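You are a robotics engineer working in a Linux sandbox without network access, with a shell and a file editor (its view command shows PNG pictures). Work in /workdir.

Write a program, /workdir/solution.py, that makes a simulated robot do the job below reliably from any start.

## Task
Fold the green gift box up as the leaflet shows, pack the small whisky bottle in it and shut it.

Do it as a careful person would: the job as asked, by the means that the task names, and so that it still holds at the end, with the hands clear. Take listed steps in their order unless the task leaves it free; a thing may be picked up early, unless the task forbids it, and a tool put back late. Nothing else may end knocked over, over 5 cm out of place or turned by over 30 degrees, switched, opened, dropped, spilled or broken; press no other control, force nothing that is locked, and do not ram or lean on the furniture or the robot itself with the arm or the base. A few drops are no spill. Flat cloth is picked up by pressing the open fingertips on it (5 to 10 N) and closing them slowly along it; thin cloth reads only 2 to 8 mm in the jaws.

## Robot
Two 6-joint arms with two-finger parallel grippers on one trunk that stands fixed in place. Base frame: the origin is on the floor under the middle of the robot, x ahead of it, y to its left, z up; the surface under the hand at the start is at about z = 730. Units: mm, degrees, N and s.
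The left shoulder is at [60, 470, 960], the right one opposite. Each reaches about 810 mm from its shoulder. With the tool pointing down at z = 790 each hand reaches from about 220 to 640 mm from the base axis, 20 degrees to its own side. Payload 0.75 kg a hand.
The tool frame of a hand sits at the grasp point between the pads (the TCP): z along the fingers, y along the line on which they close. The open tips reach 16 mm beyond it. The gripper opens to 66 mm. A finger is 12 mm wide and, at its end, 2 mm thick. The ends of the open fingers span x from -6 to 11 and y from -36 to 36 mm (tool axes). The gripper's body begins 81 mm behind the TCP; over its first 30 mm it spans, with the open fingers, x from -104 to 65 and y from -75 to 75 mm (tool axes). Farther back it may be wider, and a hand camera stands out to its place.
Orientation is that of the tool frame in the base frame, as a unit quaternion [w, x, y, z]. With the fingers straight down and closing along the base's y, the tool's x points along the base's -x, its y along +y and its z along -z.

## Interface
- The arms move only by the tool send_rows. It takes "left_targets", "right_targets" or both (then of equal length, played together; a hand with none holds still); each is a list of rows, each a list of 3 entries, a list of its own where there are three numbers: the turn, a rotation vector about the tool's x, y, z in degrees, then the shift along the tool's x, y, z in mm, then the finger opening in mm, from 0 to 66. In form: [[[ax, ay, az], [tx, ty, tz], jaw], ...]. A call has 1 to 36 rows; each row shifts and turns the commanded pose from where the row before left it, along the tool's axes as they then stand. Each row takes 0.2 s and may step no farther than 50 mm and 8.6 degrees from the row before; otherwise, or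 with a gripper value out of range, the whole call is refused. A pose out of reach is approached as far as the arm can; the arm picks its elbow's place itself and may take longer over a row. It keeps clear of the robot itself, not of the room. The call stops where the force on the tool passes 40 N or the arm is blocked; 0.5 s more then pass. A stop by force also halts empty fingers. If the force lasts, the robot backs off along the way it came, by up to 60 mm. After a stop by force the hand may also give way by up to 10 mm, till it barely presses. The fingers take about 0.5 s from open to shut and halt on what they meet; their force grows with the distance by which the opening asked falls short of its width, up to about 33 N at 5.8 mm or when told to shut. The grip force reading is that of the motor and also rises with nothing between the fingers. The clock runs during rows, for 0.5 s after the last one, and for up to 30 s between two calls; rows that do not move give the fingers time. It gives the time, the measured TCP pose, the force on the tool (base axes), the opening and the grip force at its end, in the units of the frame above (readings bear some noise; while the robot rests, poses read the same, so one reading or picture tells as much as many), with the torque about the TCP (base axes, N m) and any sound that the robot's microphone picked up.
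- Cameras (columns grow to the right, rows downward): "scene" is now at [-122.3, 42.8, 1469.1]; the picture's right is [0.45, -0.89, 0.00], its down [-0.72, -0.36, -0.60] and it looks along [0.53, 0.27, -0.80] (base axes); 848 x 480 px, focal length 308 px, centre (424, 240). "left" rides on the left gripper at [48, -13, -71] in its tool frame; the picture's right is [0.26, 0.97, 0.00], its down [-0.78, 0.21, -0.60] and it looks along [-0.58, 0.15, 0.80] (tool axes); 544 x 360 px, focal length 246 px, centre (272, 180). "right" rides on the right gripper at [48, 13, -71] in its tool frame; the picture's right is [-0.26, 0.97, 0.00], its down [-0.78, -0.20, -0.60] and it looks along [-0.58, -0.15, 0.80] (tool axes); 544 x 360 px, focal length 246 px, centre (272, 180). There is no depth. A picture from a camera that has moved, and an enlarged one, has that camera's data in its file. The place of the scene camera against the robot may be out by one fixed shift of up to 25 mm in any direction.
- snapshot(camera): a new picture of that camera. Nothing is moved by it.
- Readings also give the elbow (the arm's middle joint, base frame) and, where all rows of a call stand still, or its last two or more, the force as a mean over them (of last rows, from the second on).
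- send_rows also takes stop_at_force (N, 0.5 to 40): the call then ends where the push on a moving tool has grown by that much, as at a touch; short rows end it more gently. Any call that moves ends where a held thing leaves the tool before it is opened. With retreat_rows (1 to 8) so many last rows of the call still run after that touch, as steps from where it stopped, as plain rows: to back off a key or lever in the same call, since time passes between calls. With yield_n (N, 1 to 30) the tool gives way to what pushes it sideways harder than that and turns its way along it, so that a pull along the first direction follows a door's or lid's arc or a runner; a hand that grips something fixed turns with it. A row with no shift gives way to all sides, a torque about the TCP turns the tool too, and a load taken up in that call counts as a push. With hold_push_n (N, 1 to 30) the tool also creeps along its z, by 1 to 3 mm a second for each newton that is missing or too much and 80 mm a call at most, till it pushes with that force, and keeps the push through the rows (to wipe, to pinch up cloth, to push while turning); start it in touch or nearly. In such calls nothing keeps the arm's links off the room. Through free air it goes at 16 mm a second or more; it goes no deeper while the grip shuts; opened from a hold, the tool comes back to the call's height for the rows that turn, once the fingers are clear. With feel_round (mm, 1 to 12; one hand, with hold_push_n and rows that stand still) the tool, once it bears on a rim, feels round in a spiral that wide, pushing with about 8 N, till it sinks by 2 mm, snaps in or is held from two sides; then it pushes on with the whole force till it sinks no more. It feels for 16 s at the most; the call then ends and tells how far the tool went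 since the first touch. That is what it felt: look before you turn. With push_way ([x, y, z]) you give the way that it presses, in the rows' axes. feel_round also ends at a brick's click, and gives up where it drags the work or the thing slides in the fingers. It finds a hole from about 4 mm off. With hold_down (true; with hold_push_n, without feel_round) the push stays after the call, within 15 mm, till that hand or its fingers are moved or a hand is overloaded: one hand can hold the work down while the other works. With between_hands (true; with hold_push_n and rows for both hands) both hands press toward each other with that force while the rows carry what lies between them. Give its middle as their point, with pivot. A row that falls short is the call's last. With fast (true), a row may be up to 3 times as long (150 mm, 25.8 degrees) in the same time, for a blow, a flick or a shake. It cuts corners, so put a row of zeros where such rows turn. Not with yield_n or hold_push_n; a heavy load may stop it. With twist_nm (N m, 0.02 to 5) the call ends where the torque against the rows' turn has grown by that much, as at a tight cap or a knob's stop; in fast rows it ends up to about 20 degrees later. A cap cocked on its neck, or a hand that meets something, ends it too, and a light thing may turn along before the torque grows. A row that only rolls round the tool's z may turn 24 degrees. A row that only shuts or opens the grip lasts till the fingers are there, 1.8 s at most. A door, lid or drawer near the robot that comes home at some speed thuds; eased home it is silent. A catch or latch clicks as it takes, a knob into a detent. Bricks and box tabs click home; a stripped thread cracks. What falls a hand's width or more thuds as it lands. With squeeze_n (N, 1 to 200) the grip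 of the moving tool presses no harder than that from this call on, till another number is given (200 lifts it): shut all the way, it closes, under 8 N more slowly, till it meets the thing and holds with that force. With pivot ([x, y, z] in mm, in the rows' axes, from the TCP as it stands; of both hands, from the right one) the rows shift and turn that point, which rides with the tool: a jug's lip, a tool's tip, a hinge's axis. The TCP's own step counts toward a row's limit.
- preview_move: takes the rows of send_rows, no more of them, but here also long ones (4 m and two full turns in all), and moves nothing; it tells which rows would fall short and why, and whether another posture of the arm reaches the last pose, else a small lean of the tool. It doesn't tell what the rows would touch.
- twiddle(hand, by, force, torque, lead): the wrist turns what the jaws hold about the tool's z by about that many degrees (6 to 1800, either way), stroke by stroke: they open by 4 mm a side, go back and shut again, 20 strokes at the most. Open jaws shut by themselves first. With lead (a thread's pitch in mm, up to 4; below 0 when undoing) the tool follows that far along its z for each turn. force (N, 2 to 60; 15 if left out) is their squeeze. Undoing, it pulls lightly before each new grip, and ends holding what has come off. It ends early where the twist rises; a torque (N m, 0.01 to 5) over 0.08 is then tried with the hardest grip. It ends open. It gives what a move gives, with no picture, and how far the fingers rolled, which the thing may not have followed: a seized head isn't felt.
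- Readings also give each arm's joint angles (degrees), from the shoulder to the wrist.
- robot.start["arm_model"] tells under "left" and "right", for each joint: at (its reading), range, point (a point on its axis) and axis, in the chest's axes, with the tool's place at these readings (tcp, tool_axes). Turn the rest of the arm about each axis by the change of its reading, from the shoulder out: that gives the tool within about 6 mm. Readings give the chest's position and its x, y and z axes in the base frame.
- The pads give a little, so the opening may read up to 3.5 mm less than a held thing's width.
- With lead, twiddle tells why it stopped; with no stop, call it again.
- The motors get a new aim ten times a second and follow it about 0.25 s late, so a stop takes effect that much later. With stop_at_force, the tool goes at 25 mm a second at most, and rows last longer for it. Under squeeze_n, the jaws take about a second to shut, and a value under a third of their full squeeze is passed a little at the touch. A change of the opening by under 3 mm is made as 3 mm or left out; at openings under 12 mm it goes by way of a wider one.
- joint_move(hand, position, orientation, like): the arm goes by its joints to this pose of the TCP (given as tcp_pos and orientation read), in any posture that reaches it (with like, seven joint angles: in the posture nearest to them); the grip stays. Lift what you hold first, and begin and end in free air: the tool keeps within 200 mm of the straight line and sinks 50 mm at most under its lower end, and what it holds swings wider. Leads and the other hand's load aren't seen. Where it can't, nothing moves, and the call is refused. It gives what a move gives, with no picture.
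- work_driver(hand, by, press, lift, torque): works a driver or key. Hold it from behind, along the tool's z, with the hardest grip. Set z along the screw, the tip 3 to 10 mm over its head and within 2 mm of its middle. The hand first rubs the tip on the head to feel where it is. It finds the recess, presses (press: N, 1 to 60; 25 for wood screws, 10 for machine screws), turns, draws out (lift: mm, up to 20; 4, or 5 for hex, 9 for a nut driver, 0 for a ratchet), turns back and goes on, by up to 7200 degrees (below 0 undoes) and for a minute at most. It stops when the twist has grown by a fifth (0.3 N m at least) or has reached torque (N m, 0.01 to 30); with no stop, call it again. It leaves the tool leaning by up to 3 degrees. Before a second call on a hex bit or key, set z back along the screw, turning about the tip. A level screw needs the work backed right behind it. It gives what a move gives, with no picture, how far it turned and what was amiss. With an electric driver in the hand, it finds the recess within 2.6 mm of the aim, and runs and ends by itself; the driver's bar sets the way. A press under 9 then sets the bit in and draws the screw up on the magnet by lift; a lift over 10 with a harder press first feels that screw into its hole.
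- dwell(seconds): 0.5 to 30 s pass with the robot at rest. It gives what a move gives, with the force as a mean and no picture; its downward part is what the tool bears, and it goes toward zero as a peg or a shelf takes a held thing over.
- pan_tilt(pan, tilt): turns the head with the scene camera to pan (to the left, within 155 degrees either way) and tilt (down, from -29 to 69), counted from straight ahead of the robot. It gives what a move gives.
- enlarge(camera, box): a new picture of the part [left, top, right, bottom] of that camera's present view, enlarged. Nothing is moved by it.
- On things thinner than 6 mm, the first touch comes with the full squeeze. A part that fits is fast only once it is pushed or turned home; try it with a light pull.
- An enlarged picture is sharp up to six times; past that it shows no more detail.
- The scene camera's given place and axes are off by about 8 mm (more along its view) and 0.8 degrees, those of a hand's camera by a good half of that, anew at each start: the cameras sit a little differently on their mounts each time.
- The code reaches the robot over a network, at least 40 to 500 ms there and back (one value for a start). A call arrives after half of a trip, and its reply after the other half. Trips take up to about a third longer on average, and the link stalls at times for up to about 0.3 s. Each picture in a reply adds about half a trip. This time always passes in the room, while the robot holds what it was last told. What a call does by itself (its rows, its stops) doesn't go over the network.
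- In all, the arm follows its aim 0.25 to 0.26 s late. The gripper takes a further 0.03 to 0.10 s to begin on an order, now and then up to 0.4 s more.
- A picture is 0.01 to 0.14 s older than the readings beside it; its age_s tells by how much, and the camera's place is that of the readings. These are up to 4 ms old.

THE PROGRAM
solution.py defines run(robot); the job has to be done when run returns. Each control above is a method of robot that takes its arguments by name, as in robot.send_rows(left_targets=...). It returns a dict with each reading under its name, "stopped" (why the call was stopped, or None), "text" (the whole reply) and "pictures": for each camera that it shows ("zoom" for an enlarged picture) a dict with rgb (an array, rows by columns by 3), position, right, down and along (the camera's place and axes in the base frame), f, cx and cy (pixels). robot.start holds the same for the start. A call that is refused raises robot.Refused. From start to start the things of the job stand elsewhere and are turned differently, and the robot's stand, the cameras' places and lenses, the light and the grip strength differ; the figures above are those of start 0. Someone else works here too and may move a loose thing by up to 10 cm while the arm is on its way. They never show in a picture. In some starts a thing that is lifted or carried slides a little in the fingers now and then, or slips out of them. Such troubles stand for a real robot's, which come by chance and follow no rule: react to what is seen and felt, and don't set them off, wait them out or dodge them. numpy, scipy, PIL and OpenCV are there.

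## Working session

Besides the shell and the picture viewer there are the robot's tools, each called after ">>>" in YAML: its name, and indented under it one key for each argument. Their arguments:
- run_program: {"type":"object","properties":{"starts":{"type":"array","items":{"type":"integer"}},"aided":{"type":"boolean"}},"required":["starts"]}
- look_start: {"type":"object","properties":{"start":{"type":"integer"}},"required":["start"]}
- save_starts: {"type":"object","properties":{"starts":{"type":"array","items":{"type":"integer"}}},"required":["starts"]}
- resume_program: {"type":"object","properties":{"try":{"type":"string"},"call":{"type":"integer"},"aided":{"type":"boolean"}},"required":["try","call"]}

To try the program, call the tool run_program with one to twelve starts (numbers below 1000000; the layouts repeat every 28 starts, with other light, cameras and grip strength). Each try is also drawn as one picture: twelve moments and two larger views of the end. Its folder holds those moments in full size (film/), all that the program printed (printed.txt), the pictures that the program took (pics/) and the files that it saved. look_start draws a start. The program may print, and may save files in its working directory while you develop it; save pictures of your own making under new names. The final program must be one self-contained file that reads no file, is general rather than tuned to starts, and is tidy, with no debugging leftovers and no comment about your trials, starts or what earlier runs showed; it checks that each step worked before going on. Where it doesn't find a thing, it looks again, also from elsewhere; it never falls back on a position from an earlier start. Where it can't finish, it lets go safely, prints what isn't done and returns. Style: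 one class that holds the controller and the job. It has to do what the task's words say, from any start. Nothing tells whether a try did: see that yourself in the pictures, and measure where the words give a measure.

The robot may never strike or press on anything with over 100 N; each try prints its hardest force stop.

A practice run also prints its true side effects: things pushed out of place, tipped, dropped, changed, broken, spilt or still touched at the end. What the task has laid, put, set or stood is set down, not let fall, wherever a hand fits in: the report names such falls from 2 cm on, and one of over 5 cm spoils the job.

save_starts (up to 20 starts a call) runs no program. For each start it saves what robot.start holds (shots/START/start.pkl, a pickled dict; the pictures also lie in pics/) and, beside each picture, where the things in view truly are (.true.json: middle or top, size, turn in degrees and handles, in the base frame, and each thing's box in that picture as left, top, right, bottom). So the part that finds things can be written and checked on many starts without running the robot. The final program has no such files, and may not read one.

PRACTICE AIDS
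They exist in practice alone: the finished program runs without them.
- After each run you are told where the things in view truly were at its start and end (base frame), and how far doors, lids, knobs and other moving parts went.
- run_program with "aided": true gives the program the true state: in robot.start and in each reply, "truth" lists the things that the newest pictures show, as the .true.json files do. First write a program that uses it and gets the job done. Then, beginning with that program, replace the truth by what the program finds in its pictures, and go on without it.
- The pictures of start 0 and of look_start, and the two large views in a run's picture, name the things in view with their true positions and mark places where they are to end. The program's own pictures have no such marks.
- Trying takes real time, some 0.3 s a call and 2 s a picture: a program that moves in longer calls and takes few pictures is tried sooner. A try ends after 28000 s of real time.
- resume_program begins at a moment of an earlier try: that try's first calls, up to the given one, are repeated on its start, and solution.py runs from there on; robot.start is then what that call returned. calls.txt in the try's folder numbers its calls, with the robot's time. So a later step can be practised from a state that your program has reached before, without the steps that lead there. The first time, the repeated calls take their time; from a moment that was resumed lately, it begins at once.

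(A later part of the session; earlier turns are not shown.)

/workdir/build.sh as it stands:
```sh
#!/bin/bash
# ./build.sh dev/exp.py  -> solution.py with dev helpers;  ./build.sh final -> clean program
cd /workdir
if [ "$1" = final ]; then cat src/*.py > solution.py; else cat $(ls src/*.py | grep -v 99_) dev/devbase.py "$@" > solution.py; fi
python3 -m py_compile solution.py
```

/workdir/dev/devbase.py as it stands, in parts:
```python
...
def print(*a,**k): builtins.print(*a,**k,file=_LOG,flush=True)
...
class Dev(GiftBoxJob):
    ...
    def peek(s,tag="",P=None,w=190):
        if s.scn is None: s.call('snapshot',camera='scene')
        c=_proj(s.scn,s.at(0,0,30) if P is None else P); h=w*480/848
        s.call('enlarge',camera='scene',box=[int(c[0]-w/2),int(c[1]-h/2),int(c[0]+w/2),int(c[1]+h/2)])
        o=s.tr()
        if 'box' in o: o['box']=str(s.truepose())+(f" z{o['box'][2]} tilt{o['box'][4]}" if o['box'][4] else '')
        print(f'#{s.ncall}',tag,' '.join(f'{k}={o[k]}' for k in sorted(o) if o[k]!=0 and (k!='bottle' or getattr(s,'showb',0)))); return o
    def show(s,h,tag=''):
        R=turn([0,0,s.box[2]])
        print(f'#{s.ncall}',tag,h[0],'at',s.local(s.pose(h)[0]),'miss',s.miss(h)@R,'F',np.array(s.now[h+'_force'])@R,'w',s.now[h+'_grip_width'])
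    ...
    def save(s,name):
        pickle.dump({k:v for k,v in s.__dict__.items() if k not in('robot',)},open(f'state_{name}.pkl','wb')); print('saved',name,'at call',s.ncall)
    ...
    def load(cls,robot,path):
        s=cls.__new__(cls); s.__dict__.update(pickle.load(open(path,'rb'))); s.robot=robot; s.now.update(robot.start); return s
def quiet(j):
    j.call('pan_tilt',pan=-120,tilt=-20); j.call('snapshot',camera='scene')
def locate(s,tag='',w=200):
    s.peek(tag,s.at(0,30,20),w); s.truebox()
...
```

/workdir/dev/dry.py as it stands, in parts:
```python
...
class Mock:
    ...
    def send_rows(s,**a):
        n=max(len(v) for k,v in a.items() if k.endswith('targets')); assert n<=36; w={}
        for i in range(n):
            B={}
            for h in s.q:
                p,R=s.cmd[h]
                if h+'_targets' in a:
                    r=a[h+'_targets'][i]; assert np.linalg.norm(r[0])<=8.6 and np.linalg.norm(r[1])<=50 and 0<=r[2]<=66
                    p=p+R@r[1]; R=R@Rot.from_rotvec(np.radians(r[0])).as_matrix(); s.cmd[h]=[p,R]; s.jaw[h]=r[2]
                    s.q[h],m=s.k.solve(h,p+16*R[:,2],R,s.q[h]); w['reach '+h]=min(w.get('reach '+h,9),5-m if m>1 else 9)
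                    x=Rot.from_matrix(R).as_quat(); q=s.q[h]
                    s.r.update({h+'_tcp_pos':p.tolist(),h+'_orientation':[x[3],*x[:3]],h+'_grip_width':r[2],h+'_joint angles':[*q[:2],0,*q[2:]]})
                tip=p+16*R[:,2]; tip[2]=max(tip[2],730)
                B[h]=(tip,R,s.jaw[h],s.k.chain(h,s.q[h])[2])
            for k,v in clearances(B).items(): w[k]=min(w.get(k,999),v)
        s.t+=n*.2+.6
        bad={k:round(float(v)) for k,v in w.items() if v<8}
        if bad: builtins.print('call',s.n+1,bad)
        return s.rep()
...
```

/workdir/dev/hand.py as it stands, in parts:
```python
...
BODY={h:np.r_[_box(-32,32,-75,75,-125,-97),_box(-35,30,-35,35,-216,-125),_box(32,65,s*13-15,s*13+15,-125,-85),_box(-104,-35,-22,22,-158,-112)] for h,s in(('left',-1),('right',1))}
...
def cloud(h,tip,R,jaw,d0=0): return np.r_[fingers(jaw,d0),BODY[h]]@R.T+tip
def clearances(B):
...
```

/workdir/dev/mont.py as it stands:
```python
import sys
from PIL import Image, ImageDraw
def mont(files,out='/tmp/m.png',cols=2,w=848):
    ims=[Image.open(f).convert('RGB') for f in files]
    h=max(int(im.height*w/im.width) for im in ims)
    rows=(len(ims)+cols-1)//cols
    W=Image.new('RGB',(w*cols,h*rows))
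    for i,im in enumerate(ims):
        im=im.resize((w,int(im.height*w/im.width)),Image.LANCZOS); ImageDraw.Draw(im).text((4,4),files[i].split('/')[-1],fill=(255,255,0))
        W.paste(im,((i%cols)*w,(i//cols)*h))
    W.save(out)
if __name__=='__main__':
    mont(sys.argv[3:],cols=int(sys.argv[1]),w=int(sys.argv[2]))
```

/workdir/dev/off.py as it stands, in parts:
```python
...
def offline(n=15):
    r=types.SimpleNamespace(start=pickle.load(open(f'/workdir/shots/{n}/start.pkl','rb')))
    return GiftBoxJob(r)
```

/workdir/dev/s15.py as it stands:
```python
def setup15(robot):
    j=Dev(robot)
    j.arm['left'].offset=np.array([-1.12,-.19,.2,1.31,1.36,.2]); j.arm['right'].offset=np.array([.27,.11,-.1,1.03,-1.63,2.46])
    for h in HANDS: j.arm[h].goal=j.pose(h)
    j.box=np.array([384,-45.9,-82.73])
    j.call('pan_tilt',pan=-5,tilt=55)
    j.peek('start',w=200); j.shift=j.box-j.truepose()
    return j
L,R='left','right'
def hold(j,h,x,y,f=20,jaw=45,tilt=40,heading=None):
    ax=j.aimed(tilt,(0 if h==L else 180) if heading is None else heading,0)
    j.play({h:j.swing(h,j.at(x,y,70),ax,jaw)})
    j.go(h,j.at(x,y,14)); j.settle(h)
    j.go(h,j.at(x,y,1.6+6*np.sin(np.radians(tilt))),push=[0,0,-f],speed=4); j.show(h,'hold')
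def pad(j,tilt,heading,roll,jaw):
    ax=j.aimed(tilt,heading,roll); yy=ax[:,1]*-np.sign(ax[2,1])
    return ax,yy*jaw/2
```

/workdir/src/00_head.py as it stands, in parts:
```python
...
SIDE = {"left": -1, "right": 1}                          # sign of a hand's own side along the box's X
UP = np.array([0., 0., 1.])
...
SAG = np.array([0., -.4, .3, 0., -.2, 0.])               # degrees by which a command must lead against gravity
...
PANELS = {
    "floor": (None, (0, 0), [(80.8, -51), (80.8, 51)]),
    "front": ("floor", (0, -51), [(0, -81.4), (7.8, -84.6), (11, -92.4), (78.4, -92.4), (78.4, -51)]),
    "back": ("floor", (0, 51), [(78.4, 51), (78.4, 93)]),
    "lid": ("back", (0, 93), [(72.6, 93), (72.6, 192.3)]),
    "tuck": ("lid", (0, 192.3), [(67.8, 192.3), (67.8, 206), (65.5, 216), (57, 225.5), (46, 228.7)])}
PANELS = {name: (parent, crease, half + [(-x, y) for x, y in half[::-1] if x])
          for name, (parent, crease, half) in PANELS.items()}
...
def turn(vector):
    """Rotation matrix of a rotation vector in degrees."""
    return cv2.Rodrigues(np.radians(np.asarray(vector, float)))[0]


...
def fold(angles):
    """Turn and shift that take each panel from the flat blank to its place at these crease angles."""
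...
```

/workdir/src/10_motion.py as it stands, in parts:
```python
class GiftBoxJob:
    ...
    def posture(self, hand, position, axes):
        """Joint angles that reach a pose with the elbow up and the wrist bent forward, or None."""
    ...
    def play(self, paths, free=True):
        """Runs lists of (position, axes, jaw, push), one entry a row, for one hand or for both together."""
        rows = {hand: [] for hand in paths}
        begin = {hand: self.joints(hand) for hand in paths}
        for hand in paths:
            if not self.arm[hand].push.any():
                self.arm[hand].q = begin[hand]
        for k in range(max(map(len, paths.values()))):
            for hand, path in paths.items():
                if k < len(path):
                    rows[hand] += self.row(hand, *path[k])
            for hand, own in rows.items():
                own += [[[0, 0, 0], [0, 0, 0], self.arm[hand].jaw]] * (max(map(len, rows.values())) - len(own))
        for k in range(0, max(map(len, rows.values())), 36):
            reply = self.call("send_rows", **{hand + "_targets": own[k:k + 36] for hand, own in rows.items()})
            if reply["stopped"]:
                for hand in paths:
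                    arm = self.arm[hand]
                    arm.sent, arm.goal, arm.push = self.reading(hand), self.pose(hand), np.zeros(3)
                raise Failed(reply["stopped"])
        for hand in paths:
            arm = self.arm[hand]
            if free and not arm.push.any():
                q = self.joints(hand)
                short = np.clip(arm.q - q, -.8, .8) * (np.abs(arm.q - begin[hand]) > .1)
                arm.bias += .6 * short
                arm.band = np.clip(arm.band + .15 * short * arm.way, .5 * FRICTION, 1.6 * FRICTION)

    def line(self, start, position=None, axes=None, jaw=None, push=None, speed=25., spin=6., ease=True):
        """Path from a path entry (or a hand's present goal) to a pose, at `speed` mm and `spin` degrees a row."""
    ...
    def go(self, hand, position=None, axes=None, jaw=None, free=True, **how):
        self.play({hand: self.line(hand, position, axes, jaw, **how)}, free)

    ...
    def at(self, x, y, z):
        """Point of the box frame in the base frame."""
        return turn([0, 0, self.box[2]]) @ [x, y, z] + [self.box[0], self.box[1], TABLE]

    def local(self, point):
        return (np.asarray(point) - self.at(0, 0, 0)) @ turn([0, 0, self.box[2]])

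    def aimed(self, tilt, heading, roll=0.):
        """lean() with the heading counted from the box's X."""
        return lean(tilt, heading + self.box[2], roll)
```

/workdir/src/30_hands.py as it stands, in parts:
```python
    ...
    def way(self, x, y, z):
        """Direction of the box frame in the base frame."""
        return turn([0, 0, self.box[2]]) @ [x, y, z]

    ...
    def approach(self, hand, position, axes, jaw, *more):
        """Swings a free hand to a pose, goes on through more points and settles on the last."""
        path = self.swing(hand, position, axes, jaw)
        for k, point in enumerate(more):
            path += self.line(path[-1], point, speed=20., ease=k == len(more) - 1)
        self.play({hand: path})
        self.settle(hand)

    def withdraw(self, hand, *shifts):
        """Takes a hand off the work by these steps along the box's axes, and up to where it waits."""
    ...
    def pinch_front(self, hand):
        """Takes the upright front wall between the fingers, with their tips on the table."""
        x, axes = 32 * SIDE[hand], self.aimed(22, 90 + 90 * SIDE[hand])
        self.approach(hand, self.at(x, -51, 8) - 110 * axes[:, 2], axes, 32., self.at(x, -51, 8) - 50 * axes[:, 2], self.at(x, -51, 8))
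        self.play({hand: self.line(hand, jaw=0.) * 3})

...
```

```bash
cd /workdir && ./ll 200 | tail -32; rm -f /tmp/m.png; python3 dev/mont.py 2 700 $(ls runs/031_start15/pics/*zoom.png | tail -4)
```

```text
#194 held B=84 F=83 box=[410.5 -6.4 -86.8] ebR=89 efR=87 iR=0.1 lid=-0.6 tR=-0.1 wL=0.2 wR=7.1
#199 B=84 F=81 ebR=89 efL=-32 l at [-104.3 -93.6 16.9] miss [ 0.1 -3.6 -0.1] F [-3.7 -3.7 4.8] w 13.4
#200 F=77 efL=-6.9 wL=0.2 l at [-111.6 -77.4 17.2] miss [-0.2 -1.4 0.2] F [-3.6 -2.8 4.5] w 13.4
#201 F=81 efL=6.5 l at [-113.3 -65.1 17.1] miss [ 1.1 -2.1 0.1] F [-1.8 -4.1 3.1] w 13.4
#202 F=84 efL=23 l at [-110.2 -54.1 17.9] miss [ 1.2 -2.6 0.9] F [-1.8 -4.7 3. ] w 16.6
#203 F=87 efL=38 l at [-106.3 -48.3 16.5] miss [ 0.1 -2.3 -0.5] F [-2.8 -3.7 2.6] w 27.5
#204 efL=64 l at [-95.4 -43.7 16.7] miss [-0. -2.7 -0.3] F [-4.2 -3.1 3.2] w 38.4
#205 efL=92 l at [-79.1 -40.4 16.1] miss [-0.7 -1.4 -0.9] F [-4. -3.9 3. ] w 42.2
#206 B=84 efL=122 l at [-59.9 -40. 16.3] miss [-1.5 -0.5 -0.7] F [-3.8 -3.1 2.5] w 42.6
#211 pinched B=84 F=87 box=[412.1 -6.3 -87.2] ebL=-15 ebR=88 efL=161 efR=87 iR=0.2 oL=0.1 tR=-0.2 wR=7.1
#211 l at [-58.3 -46.4 15.4] miss [ 0.1 0.4 -1.6] F [ 3. 4.7 -5.9] w 9.9
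#213 front F=87 box=[412. -6.3 -87.2] ebL=-15 ebR=88 efL=87 efR=87 iR=0.2 oL=0.1 tR=-0.2 wL=0.2 wR=7.1
#219 efL=87 wL=0.2 l at [-114.4 94.1 7.4] miss [-10. 4.1 -9.6] F [ 3.7 5.7 -4. ] w 13.8
#220 l at [-121.1 78.1 7.6] miss [-9.7 2.1 -9.4] F [ 3.1 6.2 -4.5] w 13.8
#221 ebL=-5.2 l at [-125.5 66.6 8.4] miss [-11.1 3.6 -8.6] F [ 2.8 6.6 -4.7] w 13.8
#222 ebL=9.5 l at [-123.8 56.5 9.3] miss [-12.4 5. -7.7] F [ 1.8 5.5 -4.8] w 16.6
#223 ebL=26 l at [-118.7 50.1 9.2] miss [-12.3 4.1 -7.8] F [ 2.4 5. -4.6] w 27.8
#224 ebL=45 l at [-107.8 46.8 10.1] miss [-12.4 5.8 -6.9] F [-2.7 -1.6 1.7] w 37.8
#225 ebL=72 l at [-90.8 44.4 10.6] miss [-12.4 5.4 -6.4] F [-3.3 -4.2 3.5] w 41.6
#226 ebL=112 lid=-0.6 l at [-70.1 45.3 10.6] miss [-11.7 5.8 -6.4] F [-3.9 -4.7 3.7] w 41.9
#232 pinched B=88 box=[412.1 -6.2 -87.2] ebL=161 ebR=88 efL=87 efR=87 iR=0.4 lid=-0.4 tR=-0.4 wL=0.2
#232 l at [-58.9 48.4 19.2] miss [-0.5 1.6 2.2] F [-3.1 -4.4 4.2] w 9.6
#239 back box=[416.2 -4.5 -87.8] ebL=87 efL=87 efR=87 iR=0.1 tR=-0.1 wL=0.2 wR=7.1
saved ears at call 239
```

View /tmp/m.png

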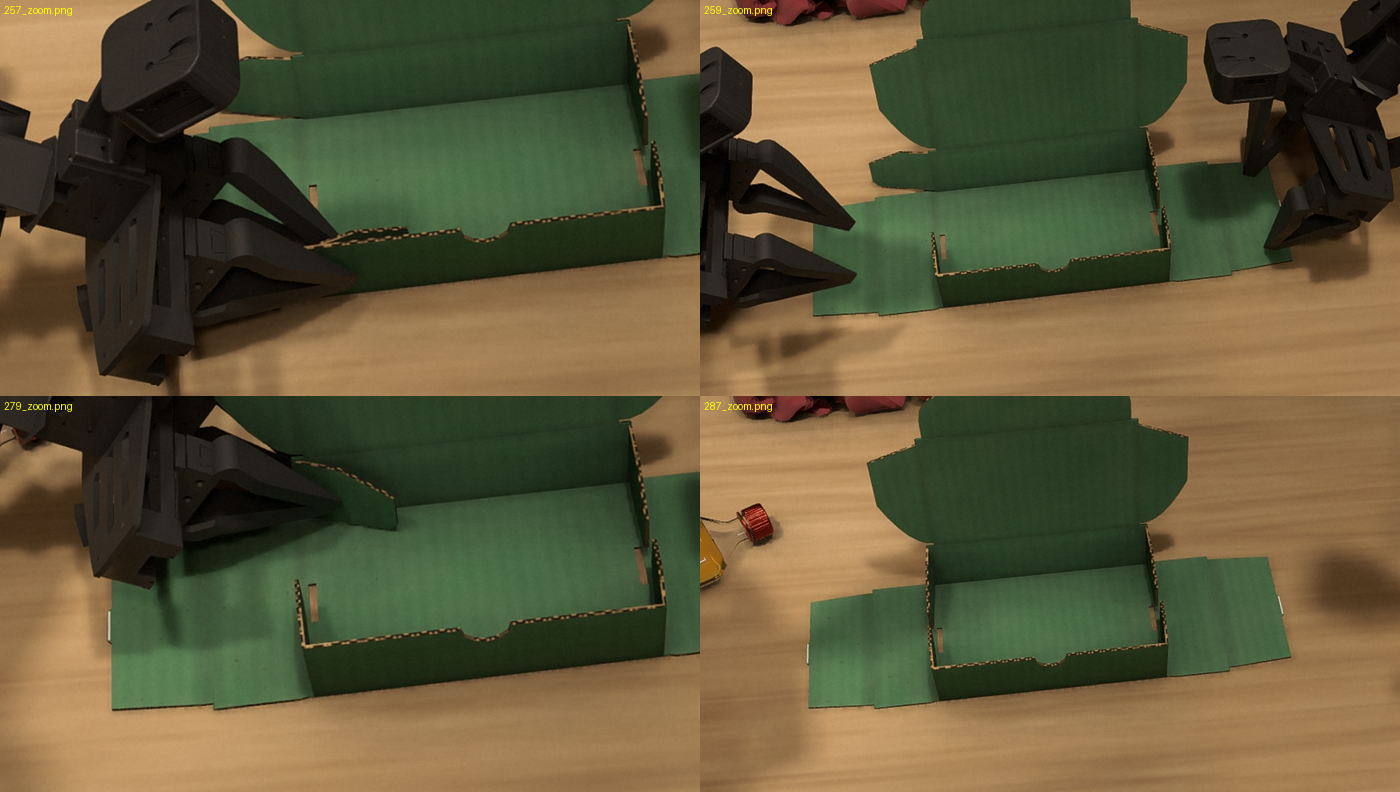

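```bash
cd /workdir
python3 - <<'EOF'
s=open('src/30_hands.py').read()
s=s.replace("x, axes = 32 * SIDE[hand], self.aimed(22, 90 + 90 * SIDE[hand])","x, axes = 17 * SIDE[hand], self.aimed(32, 90 + 90 * SIDE[hand])")
open('src/30_hands.py','w').write(s)
s=open('src/10_motion.py').read()
s=s.replace("                arm.bias += .6 * short\n","                arm.bias = np.clip(arm.bias + .6 * short, SAG - .9, SAG + .9)\n")
open('src/10_motion.py','w').write(s)
EOF
cat >> src/50_sides.py <<'EOF'

    def roll_side(self, hand, holder):
        """Raises a side flap with one finger and rolls it in over the ears, while the other finger backs the outer wall."""
        side = SIDE[hand]

        def place(x, z, tilt, forward, jaw):
            """Path entry with the inner finger's tip at (x, z), the hand leaning outward and forward."""
            axes = turn(self.way(0, side * tilt, 0)) @ self.aimed(forward, 90)
            across = self.way(side * np.cos(np.radians(tilt)), 0, -np.sin(np.radians(tilt)))
            return self.at(side * x, -2, z) + across * jaw / 2, axes, jaw, np.zeros(3)

        raising = []
        for angle in range(17, 91, 6):
            flap, back = (np.array([np.cos(a), np.sin(a)]) for a in np.radians([angle, max(angle, 61)]))
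            tip = [80.8, .8] + 87.8 * flap - np.interp(angle, [17, 60], [24, 16]) * back + 3 * back[::-1] * [1, -1]
            raising.append(place(*tip, 48, np.interp(angle, [35, 90], [0, 16]), 0.))
        rolling = [place(*entry) for entry in (
            (75, 73, 48, 18, 14), (66, 69, 48, 20, 26), (57, 62, 46, 24, 37), (52, 54, 36, 28, 38),
            (49, 45, 24, 30, 37), (49.5, 36, 15, 30, 34), (52, 28, 7, 30, 31), (56, 21, 2, 30, 27),
            (62, 16, 0, 30, 21), (69, 13, 0, 30, 13.5), (75, 12, 0, 30, 7))]
        self.pinch_front(holder)
        down = self.arm[holder].goal[0]
        self.go(holder, down + 38 * UP, speed=6.); self.peek('lifted'); self.show(holder)
        under, axes = raising[0][:2]
        self.approach(hand, under + self.way(side * 40, 0, 110), axes, 0., under + self.way(side * 32, 0, 3))
        self.go(hand, under, speed=6., free=False); self.peek('under', self.at(side*130,0,20),130); self.show(hand)
        self.go(holder, down - 3 * UP, push=-8 * UP, speed=6.); self.locate('down'); self.show(holder)
        path = raising + rolling
        for k in range(0, len(path), 3):
            self.play({hand: path[k:k + 3]}, free=False); self.peek('roll', self.at(side*80,0,40),130); self.show(hand)
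        self.play({hand: [(*path[-1][:2], 0., np.zeros(3))] * 4}, free=False); self.peek('pinch', self.at(side*80,0,40),130); self.show(hand)
        self.play({hand: [place(69, 12, 0, 30, 18)] * 3}, free=False)
        self.play({holder: self.line(holder, jaw=24.) * 3}, free=False)
        self.withdraw(hand, (0, -26, 45), (side * 30, -10, 40))
        self.withdraw(holder, (-side * 20, 0, 40), (-side * 20, 0, 40))
EOF
cat > dev/e22.py <<'EOF'
def run(robot):
    j=Dev.load(robot,'/workdir/runs/031_start15/state_ears.pkl'); at=j.at
    j.roll_side(R,L); j.locate('sideR'); j.save('sideR')
    quiet(j)
EOF
./build.sh dev/s15.py dev/e22.py && sed -i 's/^TEE=270/TEE=315/' dev/hand.py && python3 dev/dry.py runs/031_start15/state_ears.pkl
```

```text
call 5 {'tees right': 0}
call 6 {'tees right': 0}Traceback (most recent call last):
  File "/workdir/dev/dry.py", line 53, in <module>
    m=Mock(); G['run'](m); print('dry ok: calls',m.n,'time',round(m.t))
              ~~~~~~~~^^^
  File "solution.py", line 609, in run
    j.roll_side(R,L); j.locate('sideR'); j.save('sideR')
    ~~~~~~~~~~~^^^^^
  File "solution.py", line 521, in roll_side
    self.play({hand: path[k:k + 3]}, free=False); self.peek('roll', self.at(side*80,0,40),130); self.show(hand)
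    ~~~~~~~~~^^^^^^^^^^^^^^^^^^^^^^^^^^^^^^^^^^^
  File "solution.py", line 218, in play
    rows[hand] += self.row(hand, *path[k])
                  ~~~~~~~~^^^^^^^^^^^^^^^^
  File "/workdir/dev/dry.py", line 51, in row
    a=s.arm[h]; a.bias=a.bias*0; a.band=a.band*0; return _row(s,h,position,axes,jaw,push*0+1e-9*push)
                                                         ~~~~^^^^^^^^^^^^^^^^^^^^^^^^^^^^^^^^^^^^^^^^
  File "solution.py", line 192, in row
    raise Failed(f"the {hand} hand cannot reach {np.round(position)}")
sol.Failed: the right hand cannot reach [419. -66. 767.]
```

```bash
cd /workdir && cat dev/off.py; cat > /tmp/t.py <<'EOF'
import sys; sys.path.insert(0,'/workdir/dev')
from off import *
G,j=offline()
globals().update(G)
j.box=np.array([400,0,-90.])
for h in ['right']:
    s=SIDE[h]
    for (x,z,t,f) in [(155,5,48,0),(85,72,48,16),(70,50,46,24),(66,37,24,30),(68,26,7,30),(78,12,0,30),(78,12,0,20),(78,12,0,10),(78,12,0,0)]:
        ax=turn(j.way(0,s*t,0))@j.aimed(f,90)
        q=j.posture(h,j.at(s*x,0,z),ax); print(x,z,t,f,q)
print(j.arm['right'].limits.T)
EOF
python3 /tmp/t.py
```

```text
# offline access to the controller
import pickle,glob,types,numpy as np
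exec(''.join(open(f).read() for f in sorted(glob.glob('/workdir/src/*.py')) if '99_' not in f))
np.set_printoptions(precision=1,suppress=True,linewidth=200)
def offline(n=15):
    r=types.SimpleNamespace(start=pickle.load(open(f'/workdir/shots/{n}/start.pkl','rb')))
    return GiftBoxJob(r)Traceback (most recent call last):
  File "/tmp/t.py", line 3, in <module>
    G,j=offline()
    ^^^
TypeError: cannot unpack non-iterable GiftBoxJob object
```

```bash
cd /workdir && sed -i 's/^G,j=offline()/j=offline()/; /^globals/d' /tmp/t.py && python3 /tmp/t.py
```

```text
155 5 48 0 [ 24.5  40.7 113.   88.3  42.6 -53.5]
85 72 48 16 [ 39.5  29.4 117.4 118.7  25.5 -65.1]
70 50 46 24 [ 45.7  33.2 117.5 154.   22.7 -95.3]
66 37 24 30 [ 54.7  34.2 108.  -81.4  11.9 138.6]
68 26 7 30 [ 58.5  38.9  96.7 -46.6  30.7  98.3]
78 12 0 30 [ 59.4  42.1  93.4 -45.2  37.3  94.3]
78 12 0 20 [ 55.8  42.5  88.2 -25.7  40.6  74.2]
78 12 0 10 [ 52.3  44.6  81.6 -10.6  48.2  59. ]
78 12 0 0 [49.1 48.3 73.4  0.  58.4 49. ]
[[-175. -104.    2. -175. -105. -175.]
 [ 175.   70.  178.  175.  126.  175.]]
```

```bash
cd /workdir && python3 - <<'EOF'
s=open('src/50_sides.py').read()
s=s.replace("np.interp(angle, [35, 90], [0, 16])","np.interp(angle, [35, 90], [0, 4])")
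a=s.index("            (75, 73, 48"); b=s.index("        self.pinch_front(holder)")
s=s[:a]+'''            (75, 73, 48, 4, 14), (66, 69, 48, 4, 26), (57, 62, 45, 4, 37), (54, 58, 39, 4, 38), (52, 54, 33, 5, 38),
            (50, 49.5, 27, 6, 37), (49, 45, 21, 8, 36), (49, 40.5, 16, 11, 35), (49.5, 36, 12, 15, 34),
            (50.5, 32, 9, 20, 33), (52, 28, 6, 24, 31), (56, 21, 2, 28, 27),
            (62, 16, 0, 30, 21), (69, 13, 0, 30, 13.5), (75, 12, 0, 30, 7))]
'''+s[b:]
s=s.replace("self.at(side * x, -2, z)","self.at(side * x, -4, z)")
open('src/50_sides.py','w').write(s)
s=open('dev/dry.py').read()
s=s.replace("            for k,v in clearances(B).items()","""            job=G.get('JOB')
            if job is not None and getattr(job,'crease',None):
                pl=G['fold'](job.crease); P=[]
                for n in ('lid','tuck','left wing','right wing'):
                    o=np.array(G['PANELS'][n][2],float); o=np.concatenate([np.linspace(u,v,8) for u,v in zip(o,np.roll(o,1,0))]); o=np.concatenate([o.mean(0)+(o-o.mean(0))*f for f in (1,.8,.6,.4,.2)])
                    P.append(np.c_[o,0*o[:,0]]@pl[n][0].T+pl[n][1])
                P=np.concatenate(P)@G['turn']([0,0,job.box[2]]).T+job.at(0,0,0)
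                for h,(tip,R,jaw,_) in B.items(): w['lid '+h]=min(w.get('lid '+h,99),cKDTree(P).query(BODY[h]@R.T+tip)[0].min()-4)
            for h in B: w['sing '+h]=min(w.get('sing '+h,99),abs(s.q[h][4]))
            for k,v in clearances(B).items()""")
s=s.replace("    a=s.arm[h]; a.bias","    G['JOB']=s; a=s.arm[h]; a.bias")
s=s.replace("n=max(len(v) for k,v in a.items() if k.endswith('targets')); assert n<=36; w={}\n        for i in range(n):","nr=max(len(v) for k,v in a.items() if k.endswith('targets')); assert nr<=36; w={}\n        for i in range(nr):").replace("s.t+=n*.2","s.t+=nr*.2")
open('dev/dry.py','w').write(s)
EOF
sed -i 's/    j.roll_side(R,L)/    j.crease=dict(front=88,back=88); j.roll_side(R,L)/' dev/e22.py; ./build.sh dev/s15.py dev/e22.py && python3 dev/dry.py runs/031_start15/state_ears.pkl; grep -o '"name": "[^"]*\(tee\|shirt\)[^}]*' shots/15/pics/*scene.true.json | head; python3 -c "
import json,glob
for t in json.load(open(glob.glob('/workdir/shots/15/pics/*scene.true.json')[0]))['things']:
    if 'gift' not in t['name']: print(t['name'],t.get('centre'),t.get('size'))"
```

```text
call 5 {'tees right': 0}
call 6 {'tees right': 0}
call 24 {'lid right': 1, 'hands': 3}
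call 26 {'hands': 3}
call 34 {'hands': 2}
dry ok: calls 40 time 45
small whisky bottle [469.0, 257.0, 796.0] [58.0, 29.0, 132.0]
end post [496.0, 405.0, 753.0] [26.0, 46.0, 211.0]
```

```bash
cd /workdir && cat > /tmp/t.py <<'EOF'
import sys; sys.path.insert(0,'/workdir/dev')
from off import *
from hand import *
j=offline()
j.box=np.array([400,0,-90.])
pl=fold(dict(front=88,back=90)); P=[]
for n in ('lid','tuck','left wing','right wing'):
    o=np.array(PANELS[n][2],float); o=np.concatenate([np.linspace(u,v,8) for u,v in zip(o,np.roll(o,1,0))]); o=np.concatenate([o.mean(0)+(o-o.mean(0))*f for f in (1,.8,.6,.4,.2)])
    P.append(np.c_[o,0*o[:,0]]@pl[n][0].T+pl[n][1])
P=np.concatenate(P)@turn([0,0,j.box[2]]).T+j.at(0,0,0)
for hx,hz,ht in (17,8,32),(14,14,40),(20,20,45):
  H=cloud('left',j.at(-hx,-51,hz),j.aimed(ht,0),0); print(hx,hz,ht)
  for x,z,t,f,jaw in [(50, 49.5, 27, 6, 37), (49, 45, 21, 8, 36), (49, 40.5, 16, 11, 35), (49.5, 36, 12, 15, 34),
            (50.5, 32, 9, 20, 33), (52, 28, 6, 24, 31), (56, 21, 2, 28, 27),(62, 16, 0, 30, 21), (75, 12, 0, 30, 7)]:
    ax=turn(j.way(0,t,0))@j.aimed(f,90); tip=j.at(x,-4,z)+j.way(np.cos(np.radians(t)),0,-np.sin(np.radians(t)))*jaw/2
    C=cloud('right',tip,ax,jaw); d,i=cKDTree(H).query(C); k=d.argmin(); B=BODY['right']@ax.T+tip; e=cKDTree(P).query(B)[0]
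    print(t,f,'hands %.0f'%d[k],j.local(C[k]),'lid %.0f'%e.min(),j.local(B[e.argmin()]),j.posture('right',tip,ax))
EOF
python3 /tmp/t.py
```

```text
17 8 32
27 6 hands 30 [ 41.9 -46.  158.1] lid 26 [116.   44.8 148. ] [44.3 35.3 98.6 34.2 26.5 17.5]
21 8 hands 18 [ 28.6 -49.2 150.9] lid 21 [ 88.5  49.2 159. ] [47.  36.  95.7 17.2 28.4 34.6]
16 11 hands 11 [ 22.1 -56.6 155.2] lid 12 [ 79.1  51.3 161.8] [49.6 36.7 94.   3.5 30.1 48.3]
12 15 hands 5 [ 16.1 -67.3 158.1] lid 6 [ 71.8  50.8 164.8] [52.2 37.4 93.4 -9.  31.  60.7]
9 20 hands 1 [ 11.1 -46.8 157.2] lid 5 [ 66.6  47.3 169. ] [ 54.8  37.9  93.9 -22.   31.2  73.6]
6 24 hands 3 [  5.1 -30.1 151.1] lid 6 [ 60.7  45.5 172.5] [ 57.   39.   93.7 -31.8  33.1  83. ]
2 28 hands 4 [ -1.1 -34.4 148.5] lid 17 [ 61.5  35.2 168.6] [ 59.2  40.9  92.7 -40.3  36.7  90.5]
0 30 hands 9 [ -2.5 -38.8 140.3] lid 22 [ 50.5  30.1 165. ] [ 60.2  41.9  92.7 -44.4  38.3  94. ]
0 30 hands 14 [  3.5 -38.8 136.3] lid 22 [ 65.3  30.1 161. ] [ 59.8  41.7  94.1 -45.5  37.2  95.1]
14 14 40
27 6 hands 49 [ 41.9 -46.  158.1] lid 26 [116.   44.8 148. ] [44.3 35.3 98.6 34.2 26.5 17.5]
21 8 hands 38 [ 28.6 -49.2 150.9] lid 21 [ 88.5  49.2 159. ] [47.  36.  95.7 17.2 28.4 34.6]
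16 11 hands 31 [ 22.5 -48.7 156.7] lid 12 [ 79.1  51.3 161.8] [49.6 36.7 94.   3.5 30.1 48.3]
12 15 hands 24 [ 16.9 -26.8 161.6] lid 6 [ 71.8  50.8 164.8] [52.2 37.4 93.4 -9.  31.  60.7]
9 20 hands 19 [ 12.  -31.7 162.6] lid 5 [ 66.6  47.3 169. ] [ 54.8  37.9  93.9 -22.   31.2  73.6]
6 24 hands 14 [  6.1 -25.6 160.7] lid 6 [ 60.7  45.5 172.5] [ 57.   39.   93.7 -31.8  33.1  83. ]
2 28 hands 18 [ -1.1 -34.4 148.5] lid 17 [ 61.5  35.2 168.6] [ 59.2  40.9  92.7 -40.3  36.7  90.5]
0 30 hands 23 [ -2.5 -38.8 140.3] lid 22 [ 50.5  30.1 165. ] [ 60.2  41.9  92.7 -44.4  38.3  94. ]
0 30 hands 30 [  3.5 -38.8 136.3] lid 22 [ 65.3  30.1 161. ] [ 59.8  41.7  94.1 -45.5  37.2  95.1]
20 20 45
27 6 hands 69 [ 41.9 -46.  158.1] lid 26 [116.   44.8 148. ] [44.3 35.3 98.6 34.2 26.5 17.5]
21 8 hands 59 [ 28.6 -49.2 150.9] lid 21 [ 88.5  49.2 159. ] [47.  36.  95.7 17.2 28.4 34.6]
16 11 hands 51 [ 22.5 -48.7 156.7] lid 12 [ 79.1  51.3 161.8] [49.6 36.7 94.   3.5 30.1 48.3]
12 15 hands 44 [ 17.4 -44.1 164.1] lid 6 [ 71.8  50.8 164.8] [52.2 37.4 93.4 -9.  31.  60.7]
9 20 hands 39 [ 12.  -31.7 162.6] lid 5 [ 66.6  47.3 169. ] [ 54.8  37.9  93.9 -22.   31.2  73.6]
6 24 hands 34 [  6.1 -25.6 160.7] lid 6 [ 60.7  45.5 172.5] [ 57.   39.   93.7 -31.8  33.1  83. ]
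2 28 hands 35 [ -1.1 -34.4 148.5] lid 17 [ 61.5  35.2 168.6] [ 59.2  40.9  92.7 -40.3  36.7  90.5]
0 30 hands 39 [ -2.5 -38.8 140.3] lid 22 [ 50.5  30.1 165. ] [ 60.2  41.9  92.7 -44.4  38.3  94. ]
0 30 hands 44 [  3.5 -80.2  80. ] lid 22 [ 65.3  30.1 161. ] [ 59.8  41.7  94.1 -45.5  37.2  95.1]
```

```bash
cd /workdir && python3 - <<'EOF'
s=open('src/50_sides.py').read()
a=s.index("        rolling = [place"); b=s.index("        self.pinch_front(holder)")
s=s[:a]+'''        rolling = [place(x, z, tilt, np.interp(tilt, [6, 21, 45], [30, 17, 4]), jaw) for x, z, tilt, jaw in (
            (75, 73, 48, 14), (66, 69, 48, 26), (57, 62, 45, 37), (54, 58, 39, 38), (52, 54, 33, 38), (50, 49.5, 27, 37),
            (49, 45, 21, 36), (49, 40.5, 16, 35), (49.5, 36, 12, 34), (50.5, 32, 9, 33), (52, 28, 6, 31), (56, 21, 2, 27),
            (62, 16, 0, 21), (69, 13, 0, 13.5), (75, 12, 0, 7))]
'''+s[b:]
s=s.replace("self.approach(hand, under + self.way(side * 40, 0, 110), axes, 0., under + self.way(side * 32, 0, 3))","self.approach(hand, under + self.way(side * 65, 0, 100), axes, 0., under + self.way(side * 14, 0, 3))")
s=s.replace("self.withdraw(hand, (0, -26, 45), (side * 30, -10, 40))","self.withdraw(hand, (0, -23, 40), (side * 50, -10, 30))")
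s=s.replace("self.go(holder, down - 3 * UP, push=-8 * UP, speed=6.)","self.go(holder, down, push=-3 * UP, speed=6.)")
open('src/50_sides.py','w').write(s)
s=open('src/30_hands.py').read()
a=s.index("        x, axes = 17 * SIDE"); b=s.index("        self.play({hand: self.line(hand, jaw=0.) * 3})")
s=s[:a]+'''        grip, axes = self.at(15 * SIDE[hand], -51, 14), self.aimed(41, 90 + 90 * SIDE[hand])
        self.approach(hand, grip - 110 * axes[:, 2] + 20 * UP, axes, 32., grip + 40 * UP, grip)
'''+s[b:]
open('src/30_hands.py','w').write(s)
EOF
./build.sh dev/s15.py dev/e22.py && python3 dev/dry.py runs/031_start15/state_ears.pkl
```

```text
call 5 {'tees right': 0}
call 6 {'tees right': 3}
dry ok: calls 40 time 44
```

>>> resume_program:
  try: "031_start15"
  call: 239
  aided: true

```text
start 15: the program ran to its end; ended at 504 s after 47 calls; force stops 0; side effects: none; picture: runs/032_start15/film.png
truly, at the start (base frame, mm): green gift box middle [382.0, -50.0, 731.0], turned -83.0 degrees; small whisky bottle middle [469.0, 257.0, 796.0], turned 32.0 degrees; green gift box inside top [386.0, -50.0, 732.0], turned -83.0 degrees; green gift box front wall middle [311.0, -58.0, 731.0], turned to 0.0 degrees (shut 90.0, open 0.0); green gift box right front ear middle [324.0, -158.0, 731.0], turned to -0.0 degrees (shut 90.0, open 0.0); green gift box right outer wall middle [394.0, -152.0, 731.0], turned to -0.0 degrees (shut 90.0, open 0.0); green gift box right wall top middle [397.0, -175.0, 731.0], turned to 0.0 degrees (shut 90.0, open 0.0); green gift box left inner wall middle [366.0, 97.0, 731.0], turned to 0.0 degrees (shut 90.0, open 0.0); green gift box right inner wall middle [399.0, -197.0, 731.0], turned to 0.0 degrees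 (shut 90.0, open 0.0); green gift box back wall middle [454.0, -42.0, 731.0], turned to -0.0 degrees (shut 90.0, open 0.0); green gift box left wall top middle [368.0, 74.0, 731.0], turned to 0.0 degrees (shut 90.0, open 0.0); green gift box left front ear middle [301.0, 41.0, 731.0], turned to -0.0 degrees (shut 90.0, open 0.0); green gift box right back ear middle [464.0, -142.0, 731.0], turned to 0.0 degrees (shut 90.0, open 0.0); green gift box left outer wall middle [371.0, 51.0, 731.0], turned to -0.0 degrees (shut 90.0, open 0.0); end post middle [496.0, 405.0, 753.0], turned 90.0 degrees; green gift box left back ear middle [441.0, 57.0, 731.0], turned to 0.0 degrees (shut 90.0, open 0.0)
truly, at the end (base frame, mm): green gift box middle [412.0, -10.0, 731.0], turned -94.0 degrees; small whisky bottle middle [499.0, 257.0, 744.0], turned 28.0 degrees; green gift box inside top [416.0, -11.0, 732.0], turned -94.0 degrees; green gift box right lid wing middle [463.0, -102.0, 825.0], turned to 7.1 degrees (shut 90.0, open 0.0); green gift box right wall top middle [404.0, -116.0, 766.0], turned to 56.2 degrees (shut 90.0, open 0.0); green gift box right inner wall middle [405.0, -98.0, 779.0], turned to 39.7 degrees (shut 90.0, open 0.0); green gift box left lid wing middle [478.0, 72.0, 825.0], turned to 0.2 degrees (shut 90.0, open 0.0); green gift box left inner wall middle [423.0, 137.0, 733.0], turned to 0.9 degrees (shut 90.0, open 0.0); green gift box right outer wall middle [405.0, -104.0, 748.0], turned to 51.7 degrees (shut 90.0, open 0.0); green gift box left wall top middle [421.0, 115.0, 732.0], turned to 1.2 degrees (shut 90.0, open 0.0); green gift box right front ear middle [376.0, -87.0, 750.0], turned to 87.2 degrees (shut 90.0, open 0.0);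 green gift box left front ear middle [388.0, 71.0, 750.0], turned to 86.6 degrees (shut 90.0, open 0.0); green gift box right back ear middle [437.0, -91.0, 752.0], turned to 88.4 degrees (shut 90.0, open 0.0); green gift box tuck flap middle [478.0, -15.0, 890.0], turned to 0.0 degrees (shut 90.0, open 0.0); green gift box left outer wall middle [419.0, 91.0, 731.0], turned to 0.8 degrees (shut 90.0, open 0.0); green gift box left back ear middle [449.0, 67.0, 752.0], turned to 86.7 degrees (shut 90.0, open 0.0)
truly, parts that move: green gift box front wall turns from 90 (shut) to 0 (open) degrees: 0 at the start, 0 to 90.4 on the way, 90.1 at the end; green gift box right front ear turns from 90 (shut) to 0 (open) degrees: -0 at the start, -0 to 90.1 on the way, 87.2 at the end; green gift box right outer wall turns from 90 (shut) to 0 (open) degrees: -0 at the start, -1 to 90.6 on the way, 51.7 at the end; green gift box right wall top turns from 90 (shut) to 0 (open) degrees: 0 at the start, -1 to 101.5 on the way, 56.2 at the end; green gift box left inner wall turns from 90 (shut) to 0 (open) degrees: 0 at the start, 0 to 0.9 on the way, 0.9 at the end; green gift box right inner wall turns from 90 (shut) to 0 (open) degrees: 0 at the start, -0.8 to 73.5 on the way, 39.7 at the end; green gift box back wall turns from 90 (shut) to 0 (open) degrees: -0 at the start, -0 to 87.5 on the way, 84.7 at the end; green gift box left wall top turns from 90 (shut) to 0 (open) degrees: 0 at the start, 0 to 1.2 on the way, 1.2 at the end
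```

```bash
cd /workdir && ./ll 220 | sed 's/ ebL=8.//; s/ efL=8.//; s/ wL=0.2//; s/ wR=7.1//; s/ [iot]L=-\?0.[0-9]//g'; rm -f /tmp/m.png; python3 dev/mont.py 3 560 $(ls $(ls -d runs/* | tail -1)/pics/*zoom.png | tail -15)
```

```text
#247 lifted B=87 F=73 box=[418.2 -1.3 -87.6] z748.0 tilt17 ebR=88 efR=87 lid=-0.4 oR=0.4 tR=-0.1
#247 l at [-17.6 -51.9 44.7] miss [-2.6 -0.9 -7.3] F [ 4.1 3.8 -4.5] w 0.6
#253 under B=86 F=75 box=[417.4 0.5 -86.4] z749.0 tilt15 ebR=88 efR=87 iR=-0.8 lid=-0.4 oR=-1.0 tR=-1.0
#253 r at [161.4 0.4 3.7] miss [ 5.6 4.4 -0.3] F [ 5.1 -5.3 4. ] w 0.0
#255 down B=86 F=90 box=[418.4 -0.4 -87.5] ebR=88 efR=87 iR=3.1 lid=-0.4 oR=3.9 tR=3.3
#255 l at [-15.5 -51.3 13.2] miss [-4.1 2. -0.8] F [-10.7 -5.8 10.7] w 0.6
#257 roll B=86 F=90 box=[419.2 -1. -87.4] ebR=88 efR=87 iR=10 lid=-0.4 oR=9.5 tR=11
#257 r at [161.2 -0.7 22.3] miss [ 7.6 6.7 -0.6] F [ 1.4 4.6 -3.9] w 0.0
#259 roll B=86 F=90 box=[419.2 -1. -87.5] ebR=88 efR=87 iR=13 lid=-0.4 oR=27 tR=16
#259 r at [143.7 -2.6 47.4] miss [ 5.5 4.7 -0. ] F [ 0.9 4.7 -3.1] w 0.0
#261 roll B=86 F=90 box=[419.2 -1.2 -87.4] ebR=88 efR=87 iR=7.7 lid=-0.4 oR=51 tR=11
#261 r at [121.1 -4.5 62.7] miss [ 3.3 2.7 -1.9] F [ 1. -1.6 -3.6] w 0.0
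#263 roll B=86 F=90 box=[419.5 -1.3 -87.3] ebR=88 efR=88 iR=6.3 lid=-0.4 oR=71 tR=9.5
#263 r at [99.9 -4.3 70.6] miss [ 3.5 2.7 -1.1] F [ 1.4 -1. -3.5] w 0.0
#265 roll B=86 F=90 box=[419.4 -1.3 -87.4] ebR=90 efR=90 iR=8.9 lid=-0.4 oR=91 tR=13
#265 r at [81.8 -2.4 59.7] miss [3.2 4.6 0.4] F [ 5.1 -4.4 2.8] w 25.6
#267 roll B=86 F=90 box=[419.5 -1.3 -87.3] ebR=90 efR=90 iR=12 lid=-0.4 oR=91 tR=58
#267 r at [74.3 -2.8 44. ] miss [2.5 4.1 0.3] F [ 2.2 -0.9 -2.6] w 37.8
#269 roll B=86 F=90 box=[419.7 -1.4 -87.2] ebR=90 efR=90 iR=11 lid=-0.4 oR=91 tR=89
#269 r at [72. -0.7 38.4] miss [2.3 6.1 2.7] F [ 5.1 -3.1 4.6] w 34.9
#271 roll B=86 F=90 box=[419.7 -1.6 -87.2] ebR=89 efR=89 iR=20 lid=-0.4 oR=90 tR=102
#271 r at [69.4 -1.1 31.8] miss [-1.9 5.8 5.5] F [ 1.7 -2.6 3.4] w 32.0
#273 roll B=86 F=90 box=[420.5 -1.1 -86.8] ebR=89 efR=89 iR=61 lid=-0.3 oR=89 tR=100
#273 r at [75.2 2.5 23.5] miss [-4.4 9.5 10.5] F [-1.5 -0.4 7.8] w 14.1
#275 roll B=86 F=90 box=[420.5 -1.1 -86.8] ebR=90 efR=90 iR=73 lid=-0.3 oR=90 tR=91
#275 r at [75.2 2.5 23.5] miss [-7.2 9.5 11.5] F [-2.4 1.5 10.3] w 12.2
#277 pinch B=86 F=90 box=[420.5 -1.1 -86.8] ebR=90 efR=90 iR=74 lid=-0.3 oR=90 tR=90
#277 r at [75.2 2.5 23.5] miss [-7.2 9.5 11.5] F [-1.9 1. 9.8] w 12.2
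#284 sideR box=[411.9 -10.4 -94.2] ebR=88 efR=87 iR=40 oR=52 tL=1.2 tR=56
saved sideR at call 284
```

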